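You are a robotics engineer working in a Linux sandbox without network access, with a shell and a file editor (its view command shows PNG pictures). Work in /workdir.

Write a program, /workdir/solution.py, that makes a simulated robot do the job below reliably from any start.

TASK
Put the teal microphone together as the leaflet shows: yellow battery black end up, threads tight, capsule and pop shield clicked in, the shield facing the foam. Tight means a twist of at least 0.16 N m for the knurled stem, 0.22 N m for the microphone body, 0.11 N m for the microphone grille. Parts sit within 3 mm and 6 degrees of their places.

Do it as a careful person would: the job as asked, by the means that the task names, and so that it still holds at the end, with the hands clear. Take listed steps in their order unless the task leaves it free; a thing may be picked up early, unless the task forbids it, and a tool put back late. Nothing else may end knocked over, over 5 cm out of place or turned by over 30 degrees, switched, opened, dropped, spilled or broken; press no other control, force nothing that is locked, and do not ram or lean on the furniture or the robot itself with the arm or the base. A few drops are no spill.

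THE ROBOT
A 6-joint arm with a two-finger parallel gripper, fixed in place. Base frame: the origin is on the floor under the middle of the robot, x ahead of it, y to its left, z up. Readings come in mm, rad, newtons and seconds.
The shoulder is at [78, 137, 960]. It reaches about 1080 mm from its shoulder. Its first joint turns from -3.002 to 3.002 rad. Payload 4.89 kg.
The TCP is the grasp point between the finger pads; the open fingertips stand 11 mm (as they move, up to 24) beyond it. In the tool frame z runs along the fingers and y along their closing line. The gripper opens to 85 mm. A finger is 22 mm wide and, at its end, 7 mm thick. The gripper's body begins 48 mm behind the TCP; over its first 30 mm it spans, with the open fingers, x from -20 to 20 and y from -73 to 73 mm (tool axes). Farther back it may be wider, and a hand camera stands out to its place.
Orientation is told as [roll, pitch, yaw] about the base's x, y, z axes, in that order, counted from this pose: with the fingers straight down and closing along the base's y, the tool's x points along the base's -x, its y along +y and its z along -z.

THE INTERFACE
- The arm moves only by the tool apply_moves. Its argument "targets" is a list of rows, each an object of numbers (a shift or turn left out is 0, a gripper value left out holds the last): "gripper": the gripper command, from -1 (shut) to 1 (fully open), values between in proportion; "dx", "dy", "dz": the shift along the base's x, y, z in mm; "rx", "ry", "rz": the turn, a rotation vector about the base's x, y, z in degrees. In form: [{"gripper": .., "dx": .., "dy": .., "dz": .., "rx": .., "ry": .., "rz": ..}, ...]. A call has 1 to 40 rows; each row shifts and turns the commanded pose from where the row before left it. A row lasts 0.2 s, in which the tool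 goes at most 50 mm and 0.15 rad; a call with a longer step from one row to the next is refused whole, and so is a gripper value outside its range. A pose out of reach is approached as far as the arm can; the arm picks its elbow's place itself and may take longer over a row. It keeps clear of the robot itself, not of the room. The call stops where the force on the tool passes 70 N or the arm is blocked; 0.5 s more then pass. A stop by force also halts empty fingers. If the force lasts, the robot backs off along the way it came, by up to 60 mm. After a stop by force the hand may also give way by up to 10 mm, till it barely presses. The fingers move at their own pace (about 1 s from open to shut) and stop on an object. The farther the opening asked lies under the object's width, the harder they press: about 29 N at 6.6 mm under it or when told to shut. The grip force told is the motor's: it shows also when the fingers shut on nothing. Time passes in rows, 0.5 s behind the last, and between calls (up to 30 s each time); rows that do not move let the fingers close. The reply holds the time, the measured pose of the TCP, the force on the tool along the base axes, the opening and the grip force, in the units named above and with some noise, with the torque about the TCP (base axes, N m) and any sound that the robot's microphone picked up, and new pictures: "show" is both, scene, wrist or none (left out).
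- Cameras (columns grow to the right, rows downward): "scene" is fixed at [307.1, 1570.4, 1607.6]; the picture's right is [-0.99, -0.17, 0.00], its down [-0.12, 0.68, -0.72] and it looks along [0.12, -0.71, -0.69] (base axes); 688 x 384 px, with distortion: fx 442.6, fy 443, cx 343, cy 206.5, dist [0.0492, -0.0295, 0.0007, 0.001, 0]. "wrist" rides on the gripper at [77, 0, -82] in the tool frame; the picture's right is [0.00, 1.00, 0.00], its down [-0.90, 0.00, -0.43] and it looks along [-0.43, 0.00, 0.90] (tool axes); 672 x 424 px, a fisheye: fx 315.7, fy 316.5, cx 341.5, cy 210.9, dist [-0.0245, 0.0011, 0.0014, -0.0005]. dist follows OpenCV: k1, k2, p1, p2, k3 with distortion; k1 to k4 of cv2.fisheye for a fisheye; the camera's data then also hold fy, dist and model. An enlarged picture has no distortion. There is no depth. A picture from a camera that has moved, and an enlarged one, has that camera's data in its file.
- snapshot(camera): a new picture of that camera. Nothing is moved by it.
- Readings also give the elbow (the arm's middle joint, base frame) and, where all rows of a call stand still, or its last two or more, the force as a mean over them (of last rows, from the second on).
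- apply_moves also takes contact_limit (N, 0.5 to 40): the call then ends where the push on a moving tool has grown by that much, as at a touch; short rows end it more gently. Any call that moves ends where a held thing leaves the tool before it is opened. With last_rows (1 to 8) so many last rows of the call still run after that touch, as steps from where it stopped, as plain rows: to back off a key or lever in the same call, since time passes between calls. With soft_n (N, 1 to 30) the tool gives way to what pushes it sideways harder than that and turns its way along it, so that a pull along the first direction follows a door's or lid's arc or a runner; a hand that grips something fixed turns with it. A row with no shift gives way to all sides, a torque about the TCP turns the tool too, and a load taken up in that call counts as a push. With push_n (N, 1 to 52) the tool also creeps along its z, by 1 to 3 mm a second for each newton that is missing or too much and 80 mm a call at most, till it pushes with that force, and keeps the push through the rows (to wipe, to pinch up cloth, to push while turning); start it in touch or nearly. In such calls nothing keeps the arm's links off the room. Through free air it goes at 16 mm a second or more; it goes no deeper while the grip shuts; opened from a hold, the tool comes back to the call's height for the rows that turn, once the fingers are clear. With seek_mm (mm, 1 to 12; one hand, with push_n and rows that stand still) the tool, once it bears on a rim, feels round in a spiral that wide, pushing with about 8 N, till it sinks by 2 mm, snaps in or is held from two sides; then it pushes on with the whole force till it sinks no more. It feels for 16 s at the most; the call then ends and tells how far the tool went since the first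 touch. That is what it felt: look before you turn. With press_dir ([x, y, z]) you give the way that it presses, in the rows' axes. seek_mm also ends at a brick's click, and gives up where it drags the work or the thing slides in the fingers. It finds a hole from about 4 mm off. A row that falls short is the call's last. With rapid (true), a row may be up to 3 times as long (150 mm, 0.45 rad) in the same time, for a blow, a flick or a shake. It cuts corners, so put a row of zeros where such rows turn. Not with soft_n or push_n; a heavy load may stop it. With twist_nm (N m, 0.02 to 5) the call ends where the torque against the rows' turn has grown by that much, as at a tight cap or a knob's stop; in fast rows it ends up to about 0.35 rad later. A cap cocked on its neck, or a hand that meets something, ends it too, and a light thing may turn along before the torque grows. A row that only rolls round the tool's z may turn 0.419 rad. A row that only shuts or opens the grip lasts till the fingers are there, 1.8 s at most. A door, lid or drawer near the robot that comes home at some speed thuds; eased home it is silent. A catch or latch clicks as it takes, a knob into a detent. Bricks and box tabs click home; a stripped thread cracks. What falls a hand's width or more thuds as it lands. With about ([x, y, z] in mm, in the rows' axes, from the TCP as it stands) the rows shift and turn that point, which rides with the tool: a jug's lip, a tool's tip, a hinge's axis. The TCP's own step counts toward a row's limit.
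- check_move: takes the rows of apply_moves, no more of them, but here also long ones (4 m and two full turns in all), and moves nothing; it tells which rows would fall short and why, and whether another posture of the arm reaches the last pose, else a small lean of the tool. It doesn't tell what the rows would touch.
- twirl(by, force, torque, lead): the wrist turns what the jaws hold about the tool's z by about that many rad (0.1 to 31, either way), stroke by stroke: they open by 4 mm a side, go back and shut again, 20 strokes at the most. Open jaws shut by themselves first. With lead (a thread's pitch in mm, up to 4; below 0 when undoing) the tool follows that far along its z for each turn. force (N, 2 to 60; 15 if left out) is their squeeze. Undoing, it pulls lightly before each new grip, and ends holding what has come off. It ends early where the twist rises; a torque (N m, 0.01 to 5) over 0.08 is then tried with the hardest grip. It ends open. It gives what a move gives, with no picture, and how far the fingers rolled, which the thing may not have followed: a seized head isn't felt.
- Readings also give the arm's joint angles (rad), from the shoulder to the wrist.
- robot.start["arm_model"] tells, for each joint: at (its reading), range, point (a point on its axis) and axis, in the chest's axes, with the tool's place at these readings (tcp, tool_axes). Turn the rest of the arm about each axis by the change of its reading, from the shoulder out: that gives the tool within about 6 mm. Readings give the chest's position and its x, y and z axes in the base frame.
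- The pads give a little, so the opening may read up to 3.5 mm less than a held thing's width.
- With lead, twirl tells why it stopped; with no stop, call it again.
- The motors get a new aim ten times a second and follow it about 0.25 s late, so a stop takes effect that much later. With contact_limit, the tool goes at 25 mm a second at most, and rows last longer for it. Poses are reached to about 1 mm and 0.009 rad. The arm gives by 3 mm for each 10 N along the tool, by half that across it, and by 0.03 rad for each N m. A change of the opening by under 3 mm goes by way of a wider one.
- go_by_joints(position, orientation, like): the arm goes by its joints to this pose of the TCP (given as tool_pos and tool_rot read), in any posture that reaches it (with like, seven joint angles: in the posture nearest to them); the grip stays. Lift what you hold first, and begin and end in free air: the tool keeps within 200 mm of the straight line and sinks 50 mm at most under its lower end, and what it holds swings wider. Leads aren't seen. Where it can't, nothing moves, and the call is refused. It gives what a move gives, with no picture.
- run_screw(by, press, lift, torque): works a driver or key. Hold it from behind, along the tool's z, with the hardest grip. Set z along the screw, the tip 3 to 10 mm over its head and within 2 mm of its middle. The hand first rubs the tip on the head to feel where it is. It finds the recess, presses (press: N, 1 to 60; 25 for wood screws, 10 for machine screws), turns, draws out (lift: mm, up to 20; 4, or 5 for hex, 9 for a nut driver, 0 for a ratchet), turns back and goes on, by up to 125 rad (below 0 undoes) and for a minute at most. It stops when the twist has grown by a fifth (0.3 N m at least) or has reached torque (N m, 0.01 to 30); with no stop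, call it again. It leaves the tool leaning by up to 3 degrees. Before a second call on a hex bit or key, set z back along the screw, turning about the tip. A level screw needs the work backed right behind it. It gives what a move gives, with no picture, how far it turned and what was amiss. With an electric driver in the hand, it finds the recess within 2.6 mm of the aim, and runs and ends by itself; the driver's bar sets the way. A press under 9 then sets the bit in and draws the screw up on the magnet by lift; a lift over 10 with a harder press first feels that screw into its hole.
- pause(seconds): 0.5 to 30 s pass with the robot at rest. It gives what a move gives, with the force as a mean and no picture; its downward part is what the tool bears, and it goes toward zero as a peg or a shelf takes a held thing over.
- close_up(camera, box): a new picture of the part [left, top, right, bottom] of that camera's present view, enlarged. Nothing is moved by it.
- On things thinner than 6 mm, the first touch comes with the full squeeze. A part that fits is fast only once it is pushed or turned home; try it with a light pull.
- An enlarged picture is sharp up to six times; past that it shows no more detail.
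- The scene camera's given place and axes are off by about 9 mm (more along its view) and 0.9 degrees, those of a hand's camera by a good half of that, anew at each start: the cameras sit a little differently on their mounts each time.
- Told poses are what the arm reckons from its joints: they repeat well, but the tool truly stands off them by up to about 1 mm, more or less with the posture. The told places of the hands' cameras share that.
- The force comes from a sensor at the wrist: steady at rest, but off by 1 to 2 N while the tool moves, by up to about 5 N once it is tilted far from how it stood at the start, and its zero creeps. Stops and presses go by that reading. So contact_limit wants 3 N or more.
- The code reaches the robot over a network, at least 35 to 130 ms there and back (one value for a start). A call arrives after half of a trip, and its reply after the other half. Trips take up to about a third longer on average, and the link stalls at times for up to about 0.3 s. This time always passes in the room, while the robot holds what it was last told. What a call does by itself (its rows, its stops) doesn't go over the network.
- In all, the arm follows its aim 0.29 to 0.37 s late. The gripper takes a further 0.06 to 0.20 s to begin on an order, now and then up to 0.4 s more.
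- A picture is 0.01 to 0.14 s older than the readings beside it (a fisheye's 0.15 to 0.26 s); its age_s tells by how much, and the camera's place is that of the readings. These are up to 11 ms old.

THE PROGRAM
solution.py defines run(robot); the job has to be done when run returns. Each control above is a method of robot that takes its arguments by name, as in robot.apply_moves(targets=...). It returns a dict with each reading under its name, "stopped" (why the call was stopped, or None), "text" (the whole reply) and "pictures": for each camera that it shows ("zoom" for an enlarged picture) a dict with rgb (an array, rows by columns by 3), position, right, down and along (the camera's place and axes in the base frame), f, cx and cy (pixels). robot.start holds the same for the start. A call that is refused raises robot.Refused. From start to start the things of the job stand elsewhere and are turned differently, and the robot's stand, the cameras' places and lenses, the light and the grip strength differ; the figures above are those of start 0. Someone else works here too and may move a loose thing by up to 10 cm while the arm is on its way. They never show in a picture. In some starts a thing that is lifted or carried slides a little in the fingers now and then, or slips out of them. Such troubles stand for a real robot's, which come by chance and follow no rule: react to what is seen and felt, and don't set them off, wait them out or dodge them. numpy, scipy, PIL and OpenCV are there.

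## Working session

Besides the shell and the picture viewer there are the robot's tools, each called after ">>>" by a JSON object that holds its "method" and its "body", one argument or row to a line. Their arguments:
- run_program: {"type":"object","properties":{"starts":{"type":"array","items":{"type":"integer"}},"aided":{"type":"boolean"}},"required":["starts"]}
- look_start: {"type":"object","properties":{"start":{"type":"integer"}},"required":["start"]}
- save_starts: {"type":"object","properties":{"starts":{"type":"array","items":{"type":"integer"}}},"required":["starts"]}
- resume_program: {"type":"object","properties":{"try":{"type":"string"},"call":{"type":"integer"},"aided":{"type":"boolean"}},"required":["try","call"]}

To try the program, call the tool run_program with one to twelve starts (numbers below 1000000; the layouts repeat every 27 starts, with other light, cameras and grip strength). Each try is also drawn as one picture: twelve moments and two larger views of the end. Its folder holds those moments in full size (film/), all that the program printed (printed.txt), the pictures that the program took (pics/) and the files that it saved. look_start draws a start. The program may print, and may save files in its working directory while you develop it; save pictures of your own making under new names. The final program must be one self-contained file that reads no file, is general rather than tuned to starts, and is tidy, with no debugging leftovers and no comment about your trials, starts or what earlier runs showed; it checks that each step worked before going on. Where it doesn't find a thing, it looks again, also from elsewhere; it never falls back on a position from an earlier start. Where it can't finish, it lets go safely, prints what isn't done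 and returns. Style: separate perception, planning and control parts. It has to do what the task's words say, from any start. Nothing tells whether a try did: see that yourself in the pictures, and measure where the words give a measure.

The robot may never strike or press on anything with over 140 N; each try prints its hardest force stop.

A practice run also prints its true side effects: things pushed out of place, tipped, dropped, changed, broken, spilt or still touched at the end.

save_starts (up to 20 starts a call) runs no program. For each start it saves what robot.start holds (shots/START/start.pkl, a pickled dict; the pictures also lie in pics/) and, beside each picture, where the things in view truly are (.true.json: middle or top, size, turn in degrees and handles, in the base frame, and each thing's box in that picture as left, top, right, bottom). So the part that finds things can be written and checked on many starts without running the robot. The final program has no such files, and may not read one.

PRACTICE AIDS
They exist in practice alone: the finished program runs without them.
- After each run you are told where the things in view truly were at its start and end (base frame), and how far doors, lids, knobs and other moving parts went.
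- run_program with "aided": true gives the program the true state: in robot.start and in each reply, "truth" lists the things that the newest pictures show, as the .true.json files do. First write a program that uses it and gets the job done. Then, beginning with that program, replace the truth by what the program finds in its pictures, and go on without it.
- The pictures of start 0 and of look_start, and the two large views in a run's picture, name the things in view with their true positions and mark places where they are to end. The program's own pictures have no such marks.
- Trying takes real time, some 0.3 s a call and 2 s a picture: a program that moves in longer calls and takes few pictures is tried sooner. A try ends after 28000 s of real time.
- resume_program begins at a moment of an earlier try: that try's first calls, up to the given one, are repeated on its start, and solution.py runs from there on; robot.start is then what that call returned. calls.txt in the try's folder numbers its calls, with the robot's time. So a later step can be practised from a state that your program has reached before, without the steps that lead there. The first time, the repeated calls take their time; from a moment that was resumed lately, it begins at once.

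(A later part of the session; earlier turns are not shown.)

```bash
cd /workdir && cat src/60_job.py
```

```text
# ======================================================================== the job

class Job:
    """Builds the microphone part by part, and checks each step before it goes on."""
    TIGHTER = 1.6           # threads are tightened to this many times the twist that counts as tight
    HOVER = 22.0            # height over its mouth at which a held part is lined up

    def __init__(self, robot):
        self.arm = Arm(robot)
        self.eyes = Eyes(self.arm)
        self.plan = Planner(Reach(robot.start), self.arm.mount)
        self.bench, self.done = None, []
        self.part = self.held = self.width = None       # what the hand holds, its pose in the tool, its width there
        self.rest = None                                # where it is put down if it is not mounted

    def run(self):
        self.retry("looking round", self.survey)
        for part in ORDER:
            self.retry(part.name, self.mount, part)
            self.done.append(part)
            if part is STEM:
                self.retry("turning the foot", self.turn_foot)

    def retry(self, name, step, *arguments):
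        for tries_left in (4, 3, 2, 1, 0):
            try:
                return step(*arguments)
            except Trouble as trouble:
                print(f"{name}: {trouble}")
                self.free_hand()
                if not tries_left or isinstance(trouble, Missing):
                    raise

    def mount(self, part):
        if part not in self.bench.mounted and not self.fell_in_place(part):
            self.fetch(part)
            self.insert(part)
            self.let_go(part)
        if part.thread:
            self.inspect(part, part.thread)
            self.screw(part)
        self.inspect(part)

    # ---- moving

    def travel(self, goal, opening=None):
        """Goes to a pose by a free way, and comes to rest there."""
        arm, load = self.arm, self.part and (self.part, self.held)
        if goal is None:
            raise Trouble("that place is out of reach")
        width = self.width if load else max(opening or 0, arm.opening)
        way = self.plan.space(self.part).route(arm.aim, goal, width, load)
        arrived = arm.follow(way, opening=None if load else opening, rest=2)
        self.check_grip()
        if not arrived or np.linalg.norm(arm.pose.p - goal.p) > 15:
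            arm.aim = arm.pose
            raise Trouble(f"the hand did not get there: {arm.stopped}")

    def check_grip(self):
        arm = self.arm
        if self.part and (arm.opening < 0.45 * self.width or "left the tool" in (arm.stopped or "")):
            self.bench.lose(self.part, arm.pose.p)
            self.part = None
            raise Trouble("it slipped out of the fingers")

    def reach_down(self, grip):
        """The last stretch to a grip, slowly enough to stop at a touch."""
        if not self.arm.go_exactly(grip, pace=5, contact_limit=6, rest=2):
            raise Trouble("the hand touched something on its way down")

    def close_on(self, width):
        self.arm.set_opening(0)
        if not -4 < self.arm.opening - width < 3:
            raise Trouble("the fingers did not close on it")

    def leave(self, part):
        """Opens the fingers and lifts them clear of a part."""
        self.arm.set_opening(self.plan.release(part))
        self.arm.rise(part.height - part.tips + 22, pace=15, rest=2)

    def free_hand(self):
        """Puts down whatever the hand holds, and lifts the open hand clear."""
        arm = self.arm
        if self.part:
            with suppress(Trouble):
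                self.carry_to_rest()
        with suppress(Trouble):
            if self.part:
                self.put_down()
            else:
                arm.set_opening(min(MAX_OPENING, arm.opening + 12))
            arm.rise(float(np.clip((self.bench.desk if self.bench else USUAL_DESK) + 300 - arm.aim.p[2], 0, 70)),
                     pace=15, rest=2)

    def carry_to_rest(self):
        """Brings the held part to just over the place where it is to be put down."""
        arm, part = self.arm, self.part
        self.travel((self.rest @ self.held.inverse()).shifted(UP * 45))
        self.measure_held()
        pose = aligned(arm.pose, part, self.held, self.rest)
        arm.go_exactly(pose.shifted(UP * 28))
        arm.go_exactly(pose.shifted(UP * (22 if part is SHIELD else 8)), pace=4, contact_limit=4)

    def put_down(self):
        """Lowers the held part till it bears on the desk, the shield in its holder, and lets go of it."""
        arm, part, place = self.arm, self.part, self.arm.pose @ self.held
        in_holder, self.part = part is SHIELD and place.upright, None
        self.bench.lose(part, place.out(part.middle))
        arm.rise(self.bench.desk - 12 - place.out(part.cloud)[:, 2].min(), pace=1.2, contact_limit=3.5)
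        if in_holder and self.height_held() > HOLDER_FLOOR + 7:
            arm.press(5, seek_mm=4)
        arm.set_opening(min(MAX_OPENING, arm.opening + 12))
        if in_holder and arm.pose.p[2] < self.bench.desk + DISC_HEIGHT:
            arm.go(arm.aim.shifted(35 * backward(arm.aim)), pace=8)

    def withdraw(self):
        if self.bench:
            outward = self.plan.reach.outward(self.bench.foot.p)
            self.travel(self.plan.lookout(self.bench.foot.p - 150 * heading(outward), 450, outward, 0))

    # ---- finding things

    def hover(self, point):
        self.travel(self.plan.lookout(point, 430, self.plan.reach.outward(point), -10 * DEG), MAX_OPENING)

    def look_down(self, point):
        self.hover(point)
        return self.eyes.wide()

    def places_to_look(self):
        """Where the room camera sees parts, then all round in front of the robot."""
        middle = np.r_[self.plan.reach.base[:2], USUAL_DESK]
        yield from work_areas(View(self.arm.robot.start["pictures"]["scene"]), middle)[:3]
        yield from work_areas(View(self.arm.snapshot("scene")), middle)[:2]
        for angle in sorted(np.arange(-120, 121, 30) * DEG, key=abs):
            yield middle + 750 * heading(angle)

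    def find_foot(self):
        for point in self.places_to_look():
            view = self.look_down(point)
            for score, place in search([view], FOOT, [Pose(point)], 450, 2):
                socket = find_socket([view], place)[0]
                if score > 0.3 and view.colour_match(SOCKET, socket, np.zeros((1, 3)))[0] > 0.4:
                    self.eyes.white = view.white
                    return place
        raise Trouble("the microphone's foot is nowhere to be seen")

    def survey(self):
        """Finds the foot, calibrates the wrist camera on it, and maps the parts and whatever else stands about."""
        eyes, plan = self.eyes, self.plan
        foot, pairs, close = self.find_foot(), [], []
        for station in plan.stereo_stations(foot):
            pairs.append([])
            for pose in station:
                self.travel(pose)
                pairs[-1].append(eyes.wide())
        for yaw in (-90 * DEG, 90 * DEG):
            self.travel(plan.lookout(foot.p, 420, plan.reach.outward(foot.p) + yaw, 0))
            close.append(eyes.close(foot.out(FOOT.cloud), 30))
        wide = sum(pairs, [])
        eyes.error, foot = calibrate(wide + close, foot, 10)
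        self.bench = bench = plan.bench = Bench(foot, find_socket(close, foot)[0], loose=find_parts(wide[:6:2], foot))
        bench.others = other_things(pairs, bench.things(), bench.desk)
        for pose in plan.near_views():
            self.travel(pose)
            close.append(eyes.close(foot.out(FOOT.cloud), 8))
        eyes.error, bench.foot = calibrate(close, foot, 10)
        felt = bench.foot.shifted(UP * self.feel_height())
        close.append(eyes.close(bench.foot.out(FOOT.cloud), 8))
        eyes.error, bench.foot = calibrate(close, felt, 0.05)
        bench.socket = find_socket(close, bench.foot)[0]
        bench.loose = {part: place.shifted(UP * (bench.desk - foot.p[2])) for part, place in bench.loose.items()}
        bench.homes = dict(bench.loose)

    def feel_height(self):
        """Touches the foot with the fingertips; gives how much higher it stands than it was seen."""
        arm, touch = self.arm, self.plan.touch()
        if touch is None:
            return 0.0
        self.travel(touch.shifted(UP * 70), 0)
        arm.set_opening(0)
        arm.go_exactly(touch.shifted(UP * 12), pace=5, contact_limit=6)
        if arm.stopped or arm.go(touch.shifted(-UP * 12), pace=0.8, contact_limit=3):
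            raise Trouble("the foot is not where it was seen")
        higher = arm.pose.p[2] - touch.p[2]
        arm.rise(20, pace=10)
        arm.rise(50, opening=MAX_OPENING, rest=6)
        return higher

    def keep_track(self):
        """Notes which of the loose parts have been moved since they were last seen."""
        view, bench = self.eyes.wide(), self.bench
        for part, place in list(bench.loose.items()):
            match, seen = view.evidence(part, place, grid(EAST, NORTH, 4, 2))
            if match.max() > 0.2 or seen.mean() < 0.5 or part is SHIELD:
                continue
            for score, there in search([view], part, [place], 120):
                if score > 0.35 and not overlaps(part, there, bench.things()):
                    bench.loose[part] = there
                    break

    def find(self, part):
        """Looks for a part from two sides: near where it last was, then all round the foot."""
        bench = self.bench
        out = heading(self.plan.reach.outward(bench.foot.p))
        along, last = np.cross(UP, out), bench.last_seen.get(part, bench.foot.p)
        points = [last, last, last - 120 * out, last + 120 * out] + [
            bench.foot.p + side * along + ahead * out for ahead in (-80, 120) for side in (0, -230, 230)]
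        for point, side in zip(points, cycle((170, -170))):
            self.hover(point + side * along)
            glimpses = self.eyes.glimpses(part, point, bench.things(part))
            if glimpses:
                self.hover(np.r_[hub(part, glimpses[0][1])[:2], bench.desk] - side * along)
                if place := self.eyes.best_glimpse(part, glimpses, bench.desk):
                    return bench.found(part, place)
        raise Missing("it is nowhere to be seen")

    def fell_in_place(self, part):
        """Whether a part that was lost right over the microphone shows on it."""
        bench = self.bench
        if part not in bench.loose and part in bench.last_seen and apart(bench.last_seen[part], bench.seat(part).p) < 40:
            if self.eyes.seated(part, bench.seat(part), bench.stack(part)):
                bench.mounted.append(part)
        return part in bench.mounted

    def check_foot(self, view):
        """Measures the foot in a view; tells whether it is still where it was."""
        bench = self.bench
        view.screens = bench.stack()[1:] + ([(self.part, self.arm.pose @ self.held)] if self.part else [])
        place, share = fit_level([view], FOOT, bench.foot, 5)
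        view.screens = []
        if share < 0.5 or apart(place.p, bench.foot.p) > 3:
            return False
        bench.move_foot(place)
        return True

    def check_socket(self):
        """Measures the socket from near by; tells whether it is still where it was."""
        bench = self.bench
        screens = [(part, place) for part, place in bench.stack() if part is not SOCKET]
        place = self.eyes.confirm(SOCKET, bench.socket, 4, screens + [(self.part, self.arm.pose @ self.held)])
        bench.socket = place or bench.socket
        return place is not None

    def follow_foot(self):
        """Finds the foot and its socket again, in case it has been moved."""
        bench = self.bench
        self.arm.wait(2)
        for side in (0, 120, -120):
            point = bench.foot.p + side * heading(self.plan.reach.outward(bench.foot.p) + np.pi / 2)
            for _, place in search([self.look_down(point)], FOOT, [bench.foot], 150, 1):
                view = self.eyes.close(place.out(FOOT.cloud), 12)
                bench.move_foot(fit_level([view], FOOT, place, 8)[0])
                if self.check_foot(view):
                    socket, share = find_socket([view], bench.foot)
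                    if self.eyes.convincing(view, SOCKET, socket, share):
                        bench.socket = socket
                        return
        raise Trouble("the foot is nowhere to be seen")

    # ---- taking a part

    def stays(self, part, span, tolerance):
        """Measures a loose part afresh; tells whether it is where it was thought to be."""
        bench = self.bench
        before = bench.loose[part]
        place = self.eyes.confirm(part, before, span, bench.things(part))
        if place:
            bench.loose[part] = place
        return bool(place) and apart(place.out(part.middle), before.out(part.middle)) < tolerance

    def approach(self, part, grip):
        """Brings the open fingers round a part; tells whether the part stayed put meanwhile."""
        arm, bench = self.arm, self.bench
        before, pose = bench.loose[part], grip.pose
        near = UP * (before.out(part.cloud)[:, 2].max() - pose.p[2] + fingertip(grip.width) + 22)
        self.travel(pose.shifted(near + UP * 60), grip.opening)
        self.keep_track()
        if bench.loose[part] is not before:
            return False
        if self.plan.space(part).shaft(pose, grip.opening, 90) < 0.5:
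            raise Trouble("something has been put in the way")
        arm.go(pose.shifted(near), rest=4)
        if not self.stays(part, 10, 7):
            return False
        pose = grip.following(before, bench.loose[part])
        arm.go(pose.shifted(near), rest=1)
        self.reach_down(pose)
        if part is SHIELD or self.stays(part, 4, 2.5):
            return True
        arm.go(pose.shifted(near))
        return False

    def take(self, part, grip):
        """Lifts a part; tells whether it was there to be taken."""
        arm, bench = self.arm, self.bench
        if not self.approach(part, grip):
            arm.wait(2)
            bench.lose(part, bench.loose[part].out(part.middle))
            return False
        self.close_on(grip.width)
        place, across = bench.loose.pop(part), arm.pose.R[:, 1]
        gripped = place.out(UP * place.into(arm.pose.out(UP * (fingertip(grip.width) - 12)))[2])
        centred = place.shifted(across * ((arm.pose.p - gripped) @ across))
        self.part, self.held, self.width, self.rest = part, arm.pose.inverse() @ centred, grip.width, place
        if place.upright:
            bench.homes[part] = place
        arm.go(arm.aim.shifted(20 * (place.axis if place.upright else UP)), pace=7)
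        self.check_grip()
        arm.rise(25)
        self.check_grip()
        return True

    def set_right(self, part):
        """Stands a fallen part up again, or takes the first step toward that."""
        bench = self.bench
        view = self.look_down(np.r_[bench.loose[part].p[:2], bench.desk])
        anchors = [bench.foot.p] + [home.p for home in bench.homes.values()]
        grip, goal = self.plan.righting(part, *free_ground(view, part, bench.loose[part], anchors))
        if self.take(part, grip):
            self.rest = goal
            self.free_hand()

    def fetch(self, part):
        for _ in range(8):
            if part not in self.bench.loose:
                self.find(part)
            if not self.bench.loose[part].upright:
                self.set_right(part)
            elif self.take(part, self.plan.pick(part)):
                return
        raise Trouble("it does not stay where it is seen")

    # ---- mounting it

    def measure_held(self, *also):
        """Measures how the part sits in the fingers, in a view that also shows the given points."""
        arm, part = self.arm, self.part
        place = arm.pose @ self.held
        view = self.eyes.close(np.vstack([place.out(part.cloud), *also]), 8, self.bench.stack())
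        place, share = fit_held(view, part, place)
        if not self.eyes.convincing(view, part, place, share):
            raise Trouble("it is not to be seen in the fingers")
        self.held = arm.pose.inverse() @ place
        return view

    def height_held(self):
        """How far the held part's underside is above the desk."""
        return (self.arm.pose @ self.held).p[2] - self.bench.desk

    def line_up(self, part):
        """Brings the held part over its mouth; gives the tool's pose that has it at its seat."""
        arm, bench = self.arm, self.bench
        for _ in range(3):
            room, pose = self.plan.setting(part, self.held, bench.seat(part))
            if room < 1:
                raise Trouble("there is no room for the hand at the microphone")
            self.travel(pose.shifted(UP * (part.mouth + self.HOVER - part.seat)))
            arm.wait(0.5)
            view = self.measure_held(bench.foot.out(FOOT.cloud))
            if self.check_foot(view) and (part is not SHIELD or self.check_socket()):
                return aligned(arm.pose, part, self.held, bench.seat(part))
            self.follow_foot()
        raise Trouble("the foot does not stay where it is seen")

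    def deepest(self, part, seated):
        """How far over its seat a part can be brought while it is held."""
        if part is not BATTERY:
            return part.thread
        corners = seated.out(np.array([[x, 0, fingertip(part.width)] for x in (-11, 11)]))
        return max(0.0, self.bench.seat(BODY).p[2] + BODY.height + 2.5 - corners[:, 2].min())

    def lower(self, part, seated):
        """Lowers a lined-up part onto the microphone, feeling for the way in; tells whether it went in."""
        arm = self.arm
        stop, mouth, clicks = self.deepest(part, seated), part.mouth - part.seat, arm.clicks

        def short():
            self.check_grip()
            return self.height_held() - part.seat - stop

        arm.go_exactly(seated.shifted(UP * (mouth + 11)), pace=8)
        arm.go_exactly(seated.shifted(UP * (mouth + 3)), pace=4)
        beyond = 0 if part is BATTERY else 8
        arm.go_exactly(seated.shifted(UP * (stop - beyond)), pace=2.0 if mouth - stop > 16 else 1.2, contact_limit=4)
        if part.clicks and arm.clicks > clicks:
            return True
        if abs(short()) > 2.2:
            self.measure_held()
        if part is BATTERY:
            if self.height_held() > part.mouth - 12:
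                arm.press(5, seek_mm=3)
                self.check_grip()
                self.measure_held()
            return self.height_held() < part.mouth - 12
        if short() > (4 if part.clicks else 2.2):
            arm.press(8, seek_mm=4)
        if not part.clicks:
            return abs(short()) < 2.5
        if arm.clicks == clicks and abs(short()) < 6:
            arm.press(16, rows=8)
        return arm.clicks > clicks or (abs(short()) < 4 and self.sits_fast())

    def sits_fast(self):
        """Tries the held part with a light pull."""
        arm = self.arm
        arm.go_exactly(arm.pose, rest=2)
        down = arm.aim
        came_up = arm.rise(4, pace=0.3, contact_limit=3)
        if not came_up:
            arm.go(down)
        return not came_up

    def insert(self, part):
        for _ in range(3):
            if self.lower(part, self.line_up(part)):
                return
            self.arm.rise(part.mouth + self.HOVER - self.height_held(), pace=8)
        raise Trouble("it does not go in")

    def let_go(self, part):
        """Leaves a part on the microphone, a threaded one with a first bit of a turn."""
        arm, bench = self.arm, self.bench
        if part.thread:
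            arm.follow([arm.aim.turned(-UP * angle, bench.foot.p).shifted(-UP * angle)
                        for angle in np.arange(1, 9) * 5 * DEG], twist_nm=0.1)
        self.part = None
        bench.mounted.append(part)
        arm.set_opening(self.plan.release(part))
        arm.rise(bench.seat(part, part.thread).p[2] + part.height + 44 - arm.aim.p[2], pace=15, rest=2)

    def screw(self, part):
        """Runs a part down its thread in long strokes with a light grip, then tightens it."""
        arm, stroke = self.arm, self.plan.stroke(part)
        self.travel(stroke[0].shifted(UP * (part.height - part.tips + 25)), self.plan.release(part))
        self.reach_down(stroke[0])
        yaw, turned = self.plan.reach.yaw, 0.0
        while turned < 12 * np.pi:
            arm.set_opening(part.width - 4)
            through = arm.follow([pose.shifted(-UP * 0.05 * i) for i, pose in enumerate(stroke)], twist_nm=0.09)
            turned += yaw(stroke[0]) - yaw(arm.pose) + 0.3
            self.stroke_back(part, stroke)
            if not through:
                if self.tighten(part, stroke):
                    return self.leave(part)
                self.stroke_back(part, stroke)
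        raise Trouble("its thread does not get tight")

    def stroke_back(self, part, stroke):
        arm, yaw = self.arm, self.plan.reach.yaw
        arm.set_opening(self.plan.release(part))
        back = [pose for pose in stroke[::-1] if yaw(pose) > yaw(arm.pose) - 2 * DEG] or stroke[:1]
        arm.go_exactly(back[0])
        arm.follow(back[1:], rest=2)

    def tighten(self, part, stroke):
        """Turns on in small steps with the full grip; tells whether the twist rose to that of a tight thread."""
        arm, axis = self.arm, self.bench.foot.p
        zero, peak = arm.twist(axis), 0.0
        self.close_on(part.width)
        for step in range(min(30, 3 * (len(stroke) - 1))):
            arm.go(arm.aim.turned(-UP * 2.5 * DEG, axis), rest=2)
            peak = max(peak, arm.twist(axis) - zero)
            if peak > self.TIGHTER * part.twist:
                return True
            if step >= 7 and peak < 0.085:
                return False
        return peak > 1.25 * part.twist

    def turn_foot(self):
        """Turns the foot, lifted by its tight stem, if the hand could not bring the shield to the socket."""
        arm, angle = self.arm, self.plan.foot_turn()
        if not angle:
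            return
        stroke = self.plan.stroke(STEM)[::1 if angle < 0 else -1][:2 + int(abs(angle) / (8 * DEG))]
        self.travel(stroke[0].shifted(UP * 65), self.plan.release(STEM))
        self.reach_down(stroke[0])
        self.close_on(STEM.width)
        arm.follow([pose.shifted(UP * 8) for pose in stroke[:1] * 3 + stroke], rest=2)
        arm.rise(-12, pace=1, contact_limit=5)
        self.leave(STEM)
        self.follow_foot()

    def inspect(self, part, allowance=0.0):
        """Checks in a picture that a part sits at its seat, or at most `allowance` above it."""
        bench = self.bench
        place = self.eyes.seated(part, bench.seat(part), bench.stack(part))
        if place is None:
            self.follow_foot()
            place = self.eyes.seated(part, bench.seat(part), bench.stack(part))
        if place is None:
            bench.lose(part, bench.foot.p)
            raise Trouble("it is not on the microphone")
        off = bench.seat(part).inverse() @ place
        if off.p[2] > allowance + 2.5 or Rotation.from_matrix(off.R).magnitude() > 5 * DEG:
            if not part.thread:
                bench.lose(part, place.p)
                bench.loose[part] = place
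            raise Trouble("it does not sit right")


def run(robot):
    job = Job(robot)
    try:
        job.run()
        print("The microphone is assembled.")
    except Trouble:
        print("Stopped. Not mounted: " + ", ".join(part.name for part in ORDER if part not in job.done) + ".")
    with suppress(Trouble):
        job.withdraw()
```

```bash
cd /workdir && cat src/20_shapes.py; cat dev/spy.py dev/build.sh dev/drop.py dev/lg.sh dev/sm.sh dev/fl.sh
```

```text
# ======================================================================== shapes

class Lathe:
    """A solid of revolution, set in its part at `frame`.

    Its outline runs from the middle of the underside outward and up, in rows of radius, height and the
    colour of the stretch that begins there.
    """
    CELL = 0.25

    def __init__(self, outline, frame=Pose(np.zeros(3))):
        self.frame = frame
        self.corners = np.array([row[:2] for row in outline], float)
        self.colours = np.array([row[2] for row in outline[:-1]])
        self.runs = np.diff(self.corners, axis=0)
        self.normals = unit(self.runs)[:, ::-1] * [1, -1]
        self.radius = self.corners[:, 0].max()
        self.low, self.high = self.corners[:, 1].min(), self.corners[:, 1].max()
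        half = (self.corners - [0, self.low]) / self.CELL + 2
        section = np.zeros((int(half[:, 1].max()) + 4, int(half[:, 0].max()) + 4), np.uint8)
        cv2.fillPoly(section, [np.int32(np.round(np.where(self.corners * [1, 0] + [0, 1] == 0, 0, half)))], 1)
        self.section = cv2.erode(section, np.ones((3, 3), np.uint8)) > 0

    def holds(self, points):
        rows = (points[..., 2] - self.low) / self.CELL + 2.5
        cols = np.hypot(points[..., 0], points[..., 1]) / self.CELL + 2.5
        height, width = self.section.shape
        return self.section[np.clip(rows, 0, height - 1).astype(int), np.minimum(cols, width - 1).astype(int)]

    def distance(self, points):
        """How near the points, given in the part's axes, come to the cylinder round this solid."""
        x, y, z = self.frame.into(points).T
        aside, beyond = np.hypot(x, y) - self.radius, np.maximum(self.low - z, z - self.high)
        return np.hypot(np.maximum(aside, 0), np.maximum(beyond, 0)).min(initial=np.inf)

    def skin(self, gap):
        """Points about `gap` apart all over the surface, with their normals and colours."""
        points, normals, colours = [], [], []
        for corner, run, normal, colour in zip(self.corners, self.runs, self.normals, self.colours):
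            count = max(1, round(np.linalg.norm(run) / gap))
            for r, z in corner + np.outer((np.arange(count) + 0.5) / count, run):
                area = 2 * np.pi * r * np.linalg.norm(run) / count
                ring = headings(np.linspace(0, 2 * np.pi, max(3, round(area / gap ** 2)), endpoint=False) + z)
                points.append(ring * r + UP * z)
                normals.append(ring * normal[0] + UP * normal[1])
                colours += [colour] * len(ring)
        return self.frame.out(np.vstack(points)), np.vstack(normals) @ self.frame.R.T, np.array(colours)

    def edges(self, eye, fineness):
        """Points and tangents of the contours, creases and colour borders that face the eye."""
        eye = self.frame.into(eye)
        gap = max(0.8, np.sqrt(self.radius * max(self.radius, self.high - self.low)) / fineness)
        points, tangents = [], []
        for i in range(1, len(self.runs)):
            r, z = self.corners[i]
            ring = headings(np.linspace(0, 2 * np.pi, max(12, round(2 * np.pi * r / gap)), endpoint=False))
            before, after = (n[0] * (ring @ eye - r) + n[1] * (eye[2] - z) > 0 for n in self.normals[i - 1:i + 1])
            marked = self.colours[i - 1] != self.colours[i] or self.normals[i - 1] @ self.normals[i] < 0.8
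            ring = ring[before | after if marked else before ^ after]
            points.append(ring * r + UP * z)
            tangents.append(np.cross(UP, ring))
        for corner, run, normal in zip(self.corners, self.runs, self.normals):
            cosine = (normal @ corner - normal[1] * eye[2]) / (normal[0] * np.hypot(eye[0], eye[1]) + 1e-9)
            count = round(np.linalg.norm(run) / gap)
            if abs(cosine) < 1 and count:
                line = corner + np.outer((np.arange(count) + 0.5) / count, run)
                for side in headings(bearing(eye) + np.arccos(cosine) * np.array([-1, 1])):
                    points.append(np.outer(line[:, 0], side) + np.outer(line[:, 1], UP))
                    tangents.append(np.tile(unit(side * run[0] + UP * run[1]), (count, 1)))
        return self.frame.out(np.vstack(points)), np.vstack(tangents) @ self.frame.R.T


@dataclass(eq=False)
class Part:
    """A part of the microphone. Its own origin is the middle of its underside and z points up."""
    name: str
    solids: tuple
    width: float = 0.0      # where the fingers take it
    tips: float = 0.0       # how far above its underside the fingertips end
    mouth: float = 0.0      # height of its underside over the desk where it meets what is already built
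    seat: float = 0.0       # the same once it is mounted
    thread: float = 0.0     # how much of that way it is screwed
    twist: float = 0.0      # N m that count as tight
    clicks: bool = False

    def __post_init__(self):
        self.cloud = self.skin(5.0)[0]
        outer = self.skin(1.0)[0]
        self.height = round(outer[:, 2].max(), 1)
        self.radius = np.hypot(outer[:, 0], outer[:, 1]).max()
        self.middle = UP * self.height / 2
        self.patches = self.skin(np.sqrt(len(outer) / 250))
        points, normals, colours = self.patches
        outside = list(colours[((points - UP) * normals).sum(axis=1) > 0])
        self.tint = max(sorted(set(outside)), key=outside.count)
        self.core = np.quantile(points[colours == self.tint], [0.3, 0.5, 0.7], axis=0) * UP

    def skin(self, gap):
        return [np.concatenate(group) for group in zip(*(solid.skin(gap) for solid in self.solids))]

    def resting(self, point, axes):
        """The pose with these axes that has the part on the desk, with its middle over a point of the desk."""
        place = Pose(point - axes @ self.middle, axes)
        return place.shifted(UP * (point[2] - place.out(self.cloud)[:, 2].min()))

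    def hides(self, points, eye):
        """Which of the points this part hides from the eye; all in the part's own axes."""
        reach = np.hypot(self.height, 2 * self.radius)
        rays = unit(eye - points)
        middle = np.maximum(np.einsum("ij,ij->i", UP * self.height / 2 - points, rays), 0)
        steps = np.maximum(middle - reach / 2, 0.6)[:, None] + reach * np.linspace(0, 1, 60) ** 1.5
        samples = points[:, None] + rays[:, None] * steps[..., None]
        return np.any([solid.holds(solid.frame.into(samples)).any(axis=1) for solid in self.solids], axis=0)


SOCKET_RADIUS = 52.2
DISC_HEIGHT = 140.7

FOOT = Part("foot", (Lathe([(0, 0, "slate"), (66, 0, "slate"), (67.9, 2, "slate"), (67.9, 13.8, "slate"),
                            (62.9, 20, "slate"), (4.6, 20, "steel"), (4.6, 29, "steel"), (4, 30, "steel"),
                            (0, 30, "")]),))
SOCKET = Part("socket", (Lathe([(0, 0, "gold"), (8.3, 0, "gold"), (8.3, 16, "gold"), (5.2, 16, "gold"), (4.3, 15, "black"),
                                (4.3, 2, "black"), (0, 2, "")]),), seat=20)
STEM = Part("knurled stem", (Lathe([(0, 0, "steel"), (12.4, 0, "steel"), (12.4, 40, "steel"), (4.7, 40, "steel"),
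                                    (4.7, 53.1, "steel"), (4.1, 53.8, "steel"), (0, 53.8, "")]),),
            width=25, tips=14, mouth=30, seat=20, thread=4.7, twist=0.16)
MOUNT = Part("shock mount", (Lathe([(5.5, 0, "black"), (28.9, 0, "black"), (28.9, 7.6, "red"), (28.9, 11.9, "black"),
                                    (28.9, 14.7, "red"), (28.9, 19, "black"), (28.9, 22, "black"), (24.9, 22, "black"),
                                    (23.3, 20.5, "black"), (23.3, 4, "black"), (5.5, 4, "black"), (5.5, 0, "")]),),
             width=58, tips=4, mouth=74, seat=60)
BODY = Part("body", (Lathe([(0, 10, "teal"), (4.8, 10, "teal"), (4.8, 0, "teal"), (20.9, 0, "teal"),
                            (20.9, 63.7, "steel"), (20.9, 67.8, "teal"),
                            (20.9, 75.4, "teal"), (18, 75.4, "gold"), (18, 81.6, "gold"), (15.3, 81.6, "gold"),
                            (15.3, 75.4, "teal"), (8.5, 75.4, "teal"), (7.6, 74.1, "black"), (7.6, 30, "black"),
                            (0, 30, "")]),),
            width=42, tips=38, mouth=74, seat=64, thread=4.7, twist=0.22)
BATTERY = Part("battery", (Lathe([(0, 0, "gold"), (7, 0, "gold"), (7, 37.8, "black"), (7, 48.5, "black"),
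                                  (2.7, 48.5, "steel"), (2.7, 49.6, "steel"), (0, 49.6, "")]),),
               width=14, tips=30, mouth=140, seat=99)
CAPSULE = Part("capsule", (Lathe([(0, 8, "gold"), (7.5, 8, "gold"), (7.5, 0, "gold"), (14.9, 0, "gold"),
                                  (15, 15.7, "white"), (15, 27.9, "gold"),
                                  (14.8, 34.4, "gold"), (12, 34.4, "gold"), (12, 34, "gold"), (0, 34, "")]),),
               width=30, tips=13, mouth=146, seat=139, clicks=True)
GRILLE = Part("grille", (Lathe([(0, 46, "slate"), (18.5, 41, "slate"), (18.5, 0, "steel"), (21, 0, "steel"),
                                (21, 11.9, "grey"), (21, 38, "grey"),
                                (19.9, 43, "grey"), (17.2, 47, "grey"), (12, 49, "grey"), (0, 50, "")]),),
              width=42, tips=14, mouth=146, seat=139, thread=3.0, twist=0.11)
FOAM = Part("foam cover", (Lathe([(0, 48, "orange"), (21.5, 48, "orange"), (21.5, 0, "orange"), (28.3, 0, "orange"),
                                  (29, 8, "orange"), (28.8, 45, "orange"),
                                  (25.8, 53.5, "orange"), (0, 58, "")]),),
            width=58, tips=22, mouth=186, seat=141)
RIM = [(35.9 + 3.8 * np.cos(angle), 3.8 * np.sin(angle), "black") for angle in np.linspace(-np.pi / 2, np.pi / 2, 9)]
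SHIELD = Part("pop shield", (Lathe([(0, 0, "steel"), (4, 0, "steel"), (4, 19.2, "black"), (6.2, 19.2, "black"),
                                    (6.2, 49.1, "black"), (2.55, 49.1, "black"), (2.55, 102, "black"), (0, 102, "")]),
                             Lathe([(0, -3.8, "black"), *RIM, (0, 3.8, "")],
                                   Pose(UP * DISC_HEIGHT, turn([0, np.pi / 2, 0])))),
              width=8, tips=160, mouth=36, seat=20, clicks=True)
SHIELD_HOLDS = ((68, 5), (86, 5), (34, 12.4), (9, 8))       # heights on the stalk, and its widths there
HOLDER_FLOOR = 4.5
ORDER = (STEM, MOUNT, BODY, BATTERY, CAPSULE, GRILLE, FOAM, SHIELD)

FINGERS_DOWN = np.diag([-1.0, 1.0, -1.0])
MAX_OPENING = 85.0


def tool_axes(yaw, tilt=0.0):
    """Fingers down, then tilted about their closing line away from the camera's side, then turned by yaw."""
    return turn(UP * yaw) @ turn([0, -tilt, 0]) @ FINGERS_DOWN


def fingertip(opening):
    """How far the fingertips stand beyond the TCP."""
    return min(24.0, np.sqrt(57.1 ** 2 - (opening / 2 - 4.9) ** 2) - 32)


def hand_boxes(opening):
    """Boxes (low corner, high corner) in tool axes that cover the hand; the first two are the fingers."""
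    tip, half = fingertip(opening), opening / 2
    sided = [((-11, half, tip - 38), (11, half + 14, tip)),
             ((-20, half, -50), (20, half + 20, tip - 33)),
             ((-16, half, -60), (16, half + 31, tip - 40))]
    boxes = [box for low, high in sided
             for box in ((low, high), ((low[0], -high[1], low[2]), (high[0], -low[1], high[2])))]
    knuckle = 66 + 7 * opening / MAX_OPENING
    boxes += [((-20, -knuckle, -100), (20, knuckle, -48)),
              ((-40, -42, -300), (40, 42, -80)),
              ((-57, -20, -118), (-35, 20, -72)),
              ((35, -15, -120), (102, 15, -68))]
    return np.array(boxes, float)




# ---- development wrapper
Pose.lean=property(lambda s:float(np.arccos(np.clip(s.R[2,2],-1,1))))
import pickle, time, traceback
NAMES={'round microphone foot':FOOT,'knurled stem':STEM,'shock mount':MOUNT,'microphone body':BODY,'yellow battery':BATTERY,'microphone capsule':CAPSULE,'microphone grille':GRILLE,'foam cover':FOAM,'pop shield':SHIELD}
INV={v:k for k,v in NAMES.items()}
np.set_printoptions(suppress=True,linewidth=200)
LOG=open('log.txt','w')
def log(*a): print(*a,file=LOG,flush=True)
class Spy:
    def __init__(s,robot): s.r=robot; s.start=robot.start; s.T={}; s.Refused=robot.Refused; s.n=0; s.clock=0; s.rec=[]; s.note(robot.start)
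    def note(s,r):
        s.last=r; s.clock=r.get('clock',s.clock)
        for t in r.get('truth') or []: s.T[t['name']]=t
        return r
    def __getattr__(s,k):
        def call(**kw):
            r=s.note(getattr(s.r,k)(**kw)); s.n+=1
            if k=='apply_moves':
                T=kw['targets']; heard=[l for l in r['text'].splitlines() if l.startswith('heard')]
                log('    #%d t%.0f rows%d'%(s.n,s.clock,len(T)),{a:b for a,b in kw.items() if a not in('targets','press_dir')} or '','g%.0f'%((T[0]['gripper']+1)*42.5) if 'gripper' in T[0] else '',r['tool_pos'],'yaw%.1f'%(r['tool_rot'][2]/DEG),'F',r['contact_force'],'tz',r['torque'][2],'w',r['grip_width'],r['finger_force'],r['stopped'] or '',heard or '')
            elif r.get('pictures'):
                log('    #%d %s'%(s.n,k))
                if KEEP and s.n>KEEPFROM: pickle.dump(dict(pic=list(r['pictures'].values())[0],tool=(JOB.arm.pose.p,JOB.arm.pose.R),w=JOB.arm.opening,truth=dict(s.T),tag=k,err=(JOB.eyes.error.p,JOB.eyes.error.R),white=JOB.eyes.white),open('p%03d.pkl'%s.n,'wb'))
            return r
        return call
KEEP=True; KEEPFROM=0
def terr(part,place):
    t=SPY.T.get(INV.get(part))
    if place is None: return None
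    return '%s lean %.1f'%(place.p.round(1),place.lean/DEG)+(' err %s tilt %s'%((place.out(part.middle*(1.2 if part is FOOT else 1))-t['centre']).round(1),t['tilt']) if t else '')
def trace(cls,name,after=None):
    f=getattr(cls,name)
    def g(self,*a,**k):
        log('>',name,*[x.name for x in a if isinstance(x,Part)],'#%d'%SPY.n); t=time.process_time()
        r=f(self,*a,**k)
        if after: log('<',name,after(self,r,*a),'cpu %.0f'%(time.process_time()-t))
        return r
    setattr(cls,name,g)
def state(j):
    b=j.bench; P=lambda p:(p.p,p.R)
    return dict(foot=P(b.foot),socket=P(b.socket),others=b.others,loose={k.name:P(v) for k,v in b.loose.items()},mounted=[p.name for p in b.mounted],err=P(j.eyes.error),white=j.eyes.white,aim=P(j.arm.aim),start={k:v for k,v in SPY.start.items()})
_mount=Job.mount
def mount(self,part):
    pickle.dump(state(self),open('state_%s.pkl'%part.name.split()[-1],'wb')); pickle.dump(dict(SPY.T),open('truth_%s.pkl'%part.name.split()[-1],'wb')); log('=====',part.name,'#%d t%.0f'%(SPY.n,SPY.clock)); return _mount(self,part)
Job.mount=mount
trace(Job,'survey',lambda j,r:'\n'+'\n'.join('   %s %s'%(p.name,terr(p,q)) for p,q in j.bench.things())+'\n others %d cam %s %s'%(len(j.bench.others),j.eyes.error.p.round(1),Rotation.from_matrix(j.eyes.error.R).as_rotvec(degrees=True).round(2)))
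trace(Eyes,'confirm',lambda e,r,part,*a:terr(part,r))
trace(Job,'measure_held',lambda j,r,*a:(terr(j.part,j.arm.pose@j.held),'held',j.held.p.round(1)))
trace(Job,'check_foot',lambda j,r,*a:(r,terr(FOOT,j.bench.foot)))
trace(Job,'lower',lambda j,r,*a:(r,'h %.1f'%j.height_held()))
_ti=Job.tighten; _tw=Arm.twist; TW=[]
def twist(self,p): TW.append(_tw(self,p)); return TW[-1]
Arm.twist=twist
def tighten(self,*a):
    TW.clear(); r=_ti(self,*a); log('< tighten',r,' '.join('%.0f'%(100*(t-TW[0])) for t in TW[1:])); return r
Job.tighten=tighten
trace(Job,'inspect',lambda j,r,part,*a:SPY.T.get(INV[part]))
trace(Eyes,'seated',lambda e,r,part,seat,*a:r and ((r.p-seat.p).round(1),Rotation.from_matrix(r.R@seat.R.T).as_rotvec(degrees=True).round(1)))
trace(Job,'feel_height',lambda j,r:'desk %.1f seen %.1f'%(j.bench.desk+r,j.bench.desk))
trace(Planner,'foot_turn',lambda p,r:r/DEG)
trace(Job,'sits_fast',lambda j,r:r)
trace(Planner,'pick',lambda p,r,part:'tilt %.0f yaw %.0f room %.0f'%(180-r.pose.lean/DEG,p.reach.yaw(r.pose)/DEG,p.space(part).shaft(r.pose,r.opening,100)))
trace(Planner,'righting',lambda p,r,part,*a:'tilt %.0f w %.0f/%.0f room %.0f goal %s lean %.0f'%(180-r[0].pose.lean/DEG,r[0].width,r[0].opening,p.space(part).shaft(r[0].pose,r[0].opening,100),r[1].p.round(),r[1].lean/DEG))
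trace(Eyes,'glimpses',lambda e,r,part,*a:''.join('\n      g %.2f %s'%(v.merit(part,q),terr(part,q)) for v,q in r))
_fd=fit_in_depth
def fit_in_depth(views,part,place):
    q,s=_fd(views,part,place); log('      d share %.2f merits %.2f %.2f %s'%(s,*[v.merit(part,q) for v in views],terr(part,q))); return q,s
trace(Job,'find',lambda j,r,part:(terr(part,j.bench.loose[part]),SPY.T.get(INV[part])))
trace(Planner,'stroke',lambda p,r,part:'tilt %.0f yaw %.0f..%.0f'%(180-r[0].lean/DEG,p.reach.yaw(r[0])/DEG,p.reach.yaw(r[-1])/DEG))
for n in('put_down','follow_foot','free_hand','let_go','screw','keep_track'): trace(Job,n)
_conv=Eyes.convincing
def conv(view,part,place,share):
    z=np.zeros((1,3)); log('  ?',part.name,'share %.2f colour %.2f ev %.2f'%(share,view.colour_match(part,place,z)[0],view.evidence(part,place,z)[0][0])); return _conv(view,part,place,share)
Eyes.convincing=staticmethod(conv)
_init=Job.__init__
def init(self,robot):
    global JOB; JOB=self; _init(self,robot)
Job.__init__=init
_print=print
def print(*a,**k):
    _print(*a,**k)
    if 'file' not in k: _print('!!',*a,file=LOG,flush=True)
_run=run
def run(robot):
    global SPY; SPY=Spy(robot)
    try: _run(SPY)
    except Exception: print(traceback.format_exc())
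    import resource; print('clock %.0f calls %d cpu %.0f rss %.0f'%(SPY.clock,SPY.n,time.process_time(),resource.getrusage(0).ru_maxrss/1024))
#!/bin/bash
cd /workdir; cat src/*.py > solution.py; [ "$1" = final ] || cat dev/spy.py >> solution.py
[ -n "$2" ] && cat "$2" >> solution.py
python3 -m pyflakes solution.py 2>/dev/null | grep -v redefinition; python3 -c "import ast;ast.parse(open('solution.py').read())"; wc -l solution.py

# ---- practice accidents
_take=Job.take; DROPPED=set(); RNG=None
def take(self,part,grip):
    global RNG
    ok=_take(self,part,grip); arm=self.arm
    if RNG is None: RNG=np.random.default_rng(int(abs(self.bench.foot.p[1])*10))
    if ok and part not in DROPPED and part in DROPS:
        DROPPED.add(part); a=RNG.choice([-1,1])*RNG.uniform(15,38)*DEG*(part is not SHIELD)*TILT; up=RNG.uniform(0,25)
        log('ACCIDENT',part.name,'tilt %.0f up %.0f'%(a/DEG,up))
        goal=arm.aim.shifted(UP*up)
        if abs(a)>0:
            opts=[goal.turned(heading(h)*a,(goal@self.held).out(part.middle)) for h in RNG.uniform(0,6.28,8)]
            goal=max(opts,key=lambda q:min(20,self.plan.space(part).clearance(q,self.width)))
        if part is SHIELD: goal=goal.shifted(50*unit((self.bench.foot.p-goal.p)*[1,1,0]))
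        arm.go(goal,rest=2); arm.set_opening(arm.opening+(30 if part is SHIELD else 8)); arm.wait(1); arm.rise(60); arm.set_opening(0); self.check_grip()
    return ok
Job.take=take
def _only(self):
    self.retry("looking round", self.survey)
    for part in DROPS:
        pickle.dump(state(self),open('state_%s.pkl'%part.name.split()[-1],'wb')); log('=====',part.name,'#%d t%.0f'%(SPY.n,SPY.clock))
        try:
            self.retry(part.name,self.fetch,part); place=self.rest; self.free_hand(); self.bench.loose[part]=place; log('RECOVERED',part.name)
        except Trouble: print('FAILED',part.name)
#!/bin/bash
# usage: lg.sh run from to [all]
sed -n "/$2/,/$3/p" /workdir/runs/$1/log.txt | { [ "$4" = all ] && cat || grep -v '^    #.*rows[0-9]* *\[' ; } | grep -v -e '^> ' -e 'close_up$' -e 'snapshot$' | sed -E "s/ cpu [0-9]+//; s/stopped in row ([0-9]+): the force on the tool changed.*the measured pose/TOUCH\1/; s/; the commanded pose is now the measured pose//; s/'name.*'centre'//; s/'size.*'yaw'//; s/  +/ /g; s/'//g" | cut -c1-${W:-170}
#!/bin/bash
# summary of a run's log
cd /workdir; for r in "$@"; do echo "== $r"; grep -h '^!!\|< tighten\|< lower\|sits_fast\|< foot_turn [-1-9]\|< stroke tilt [1-9]\|< feel\|   foot \[\|> find\|> follow\|seek_mm\|push_n\|thud\|crack' $r/log.txt | sed -E "s/ cpu.*//; s/array//g; s/np.True_|True/T/; s/np.False_|False/F/; s/ +/ /g; s/[()',]//g; s/< //; s/lower T h /L/; s/ ?#[0-9]+ t[0-9]+ rows[0-9]+ (\{[^}]*\}).* w [0-9.]+ [0-9.]+/\1/" | cut -c1-160 | tr '\n' ';'; echo; done
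#!/bin/bash
cd /workdir; for r in "$@"; do echo "=== $r"; grep -h '^ACC\|^      d \|^< righting\|FAILED' runs/$r/log.txt | sed -E "s/ACCIDENT (knurled |shock |pop )?([a-z]+).*/\n\2:/; s/^ +d share//; s/ merits//; s/\[[^]]*\] lean ([0-9]+)\.[0-9] err \[ *(-?[0-9]+)\.[0-9]* +(-?[0-9]+)\.[0-9]* +(-?[0-9]+)\.[0-9]* *\] tilt /L\1 e\2,\3,\4 t/; s/< righting tilt/R/; s/ goal \[[^]]*\]//; s/ cpu.*//; s/ 0\./ ./g" | tr '\n' '|' | sed 's/||/\n/g'; echo; done
```

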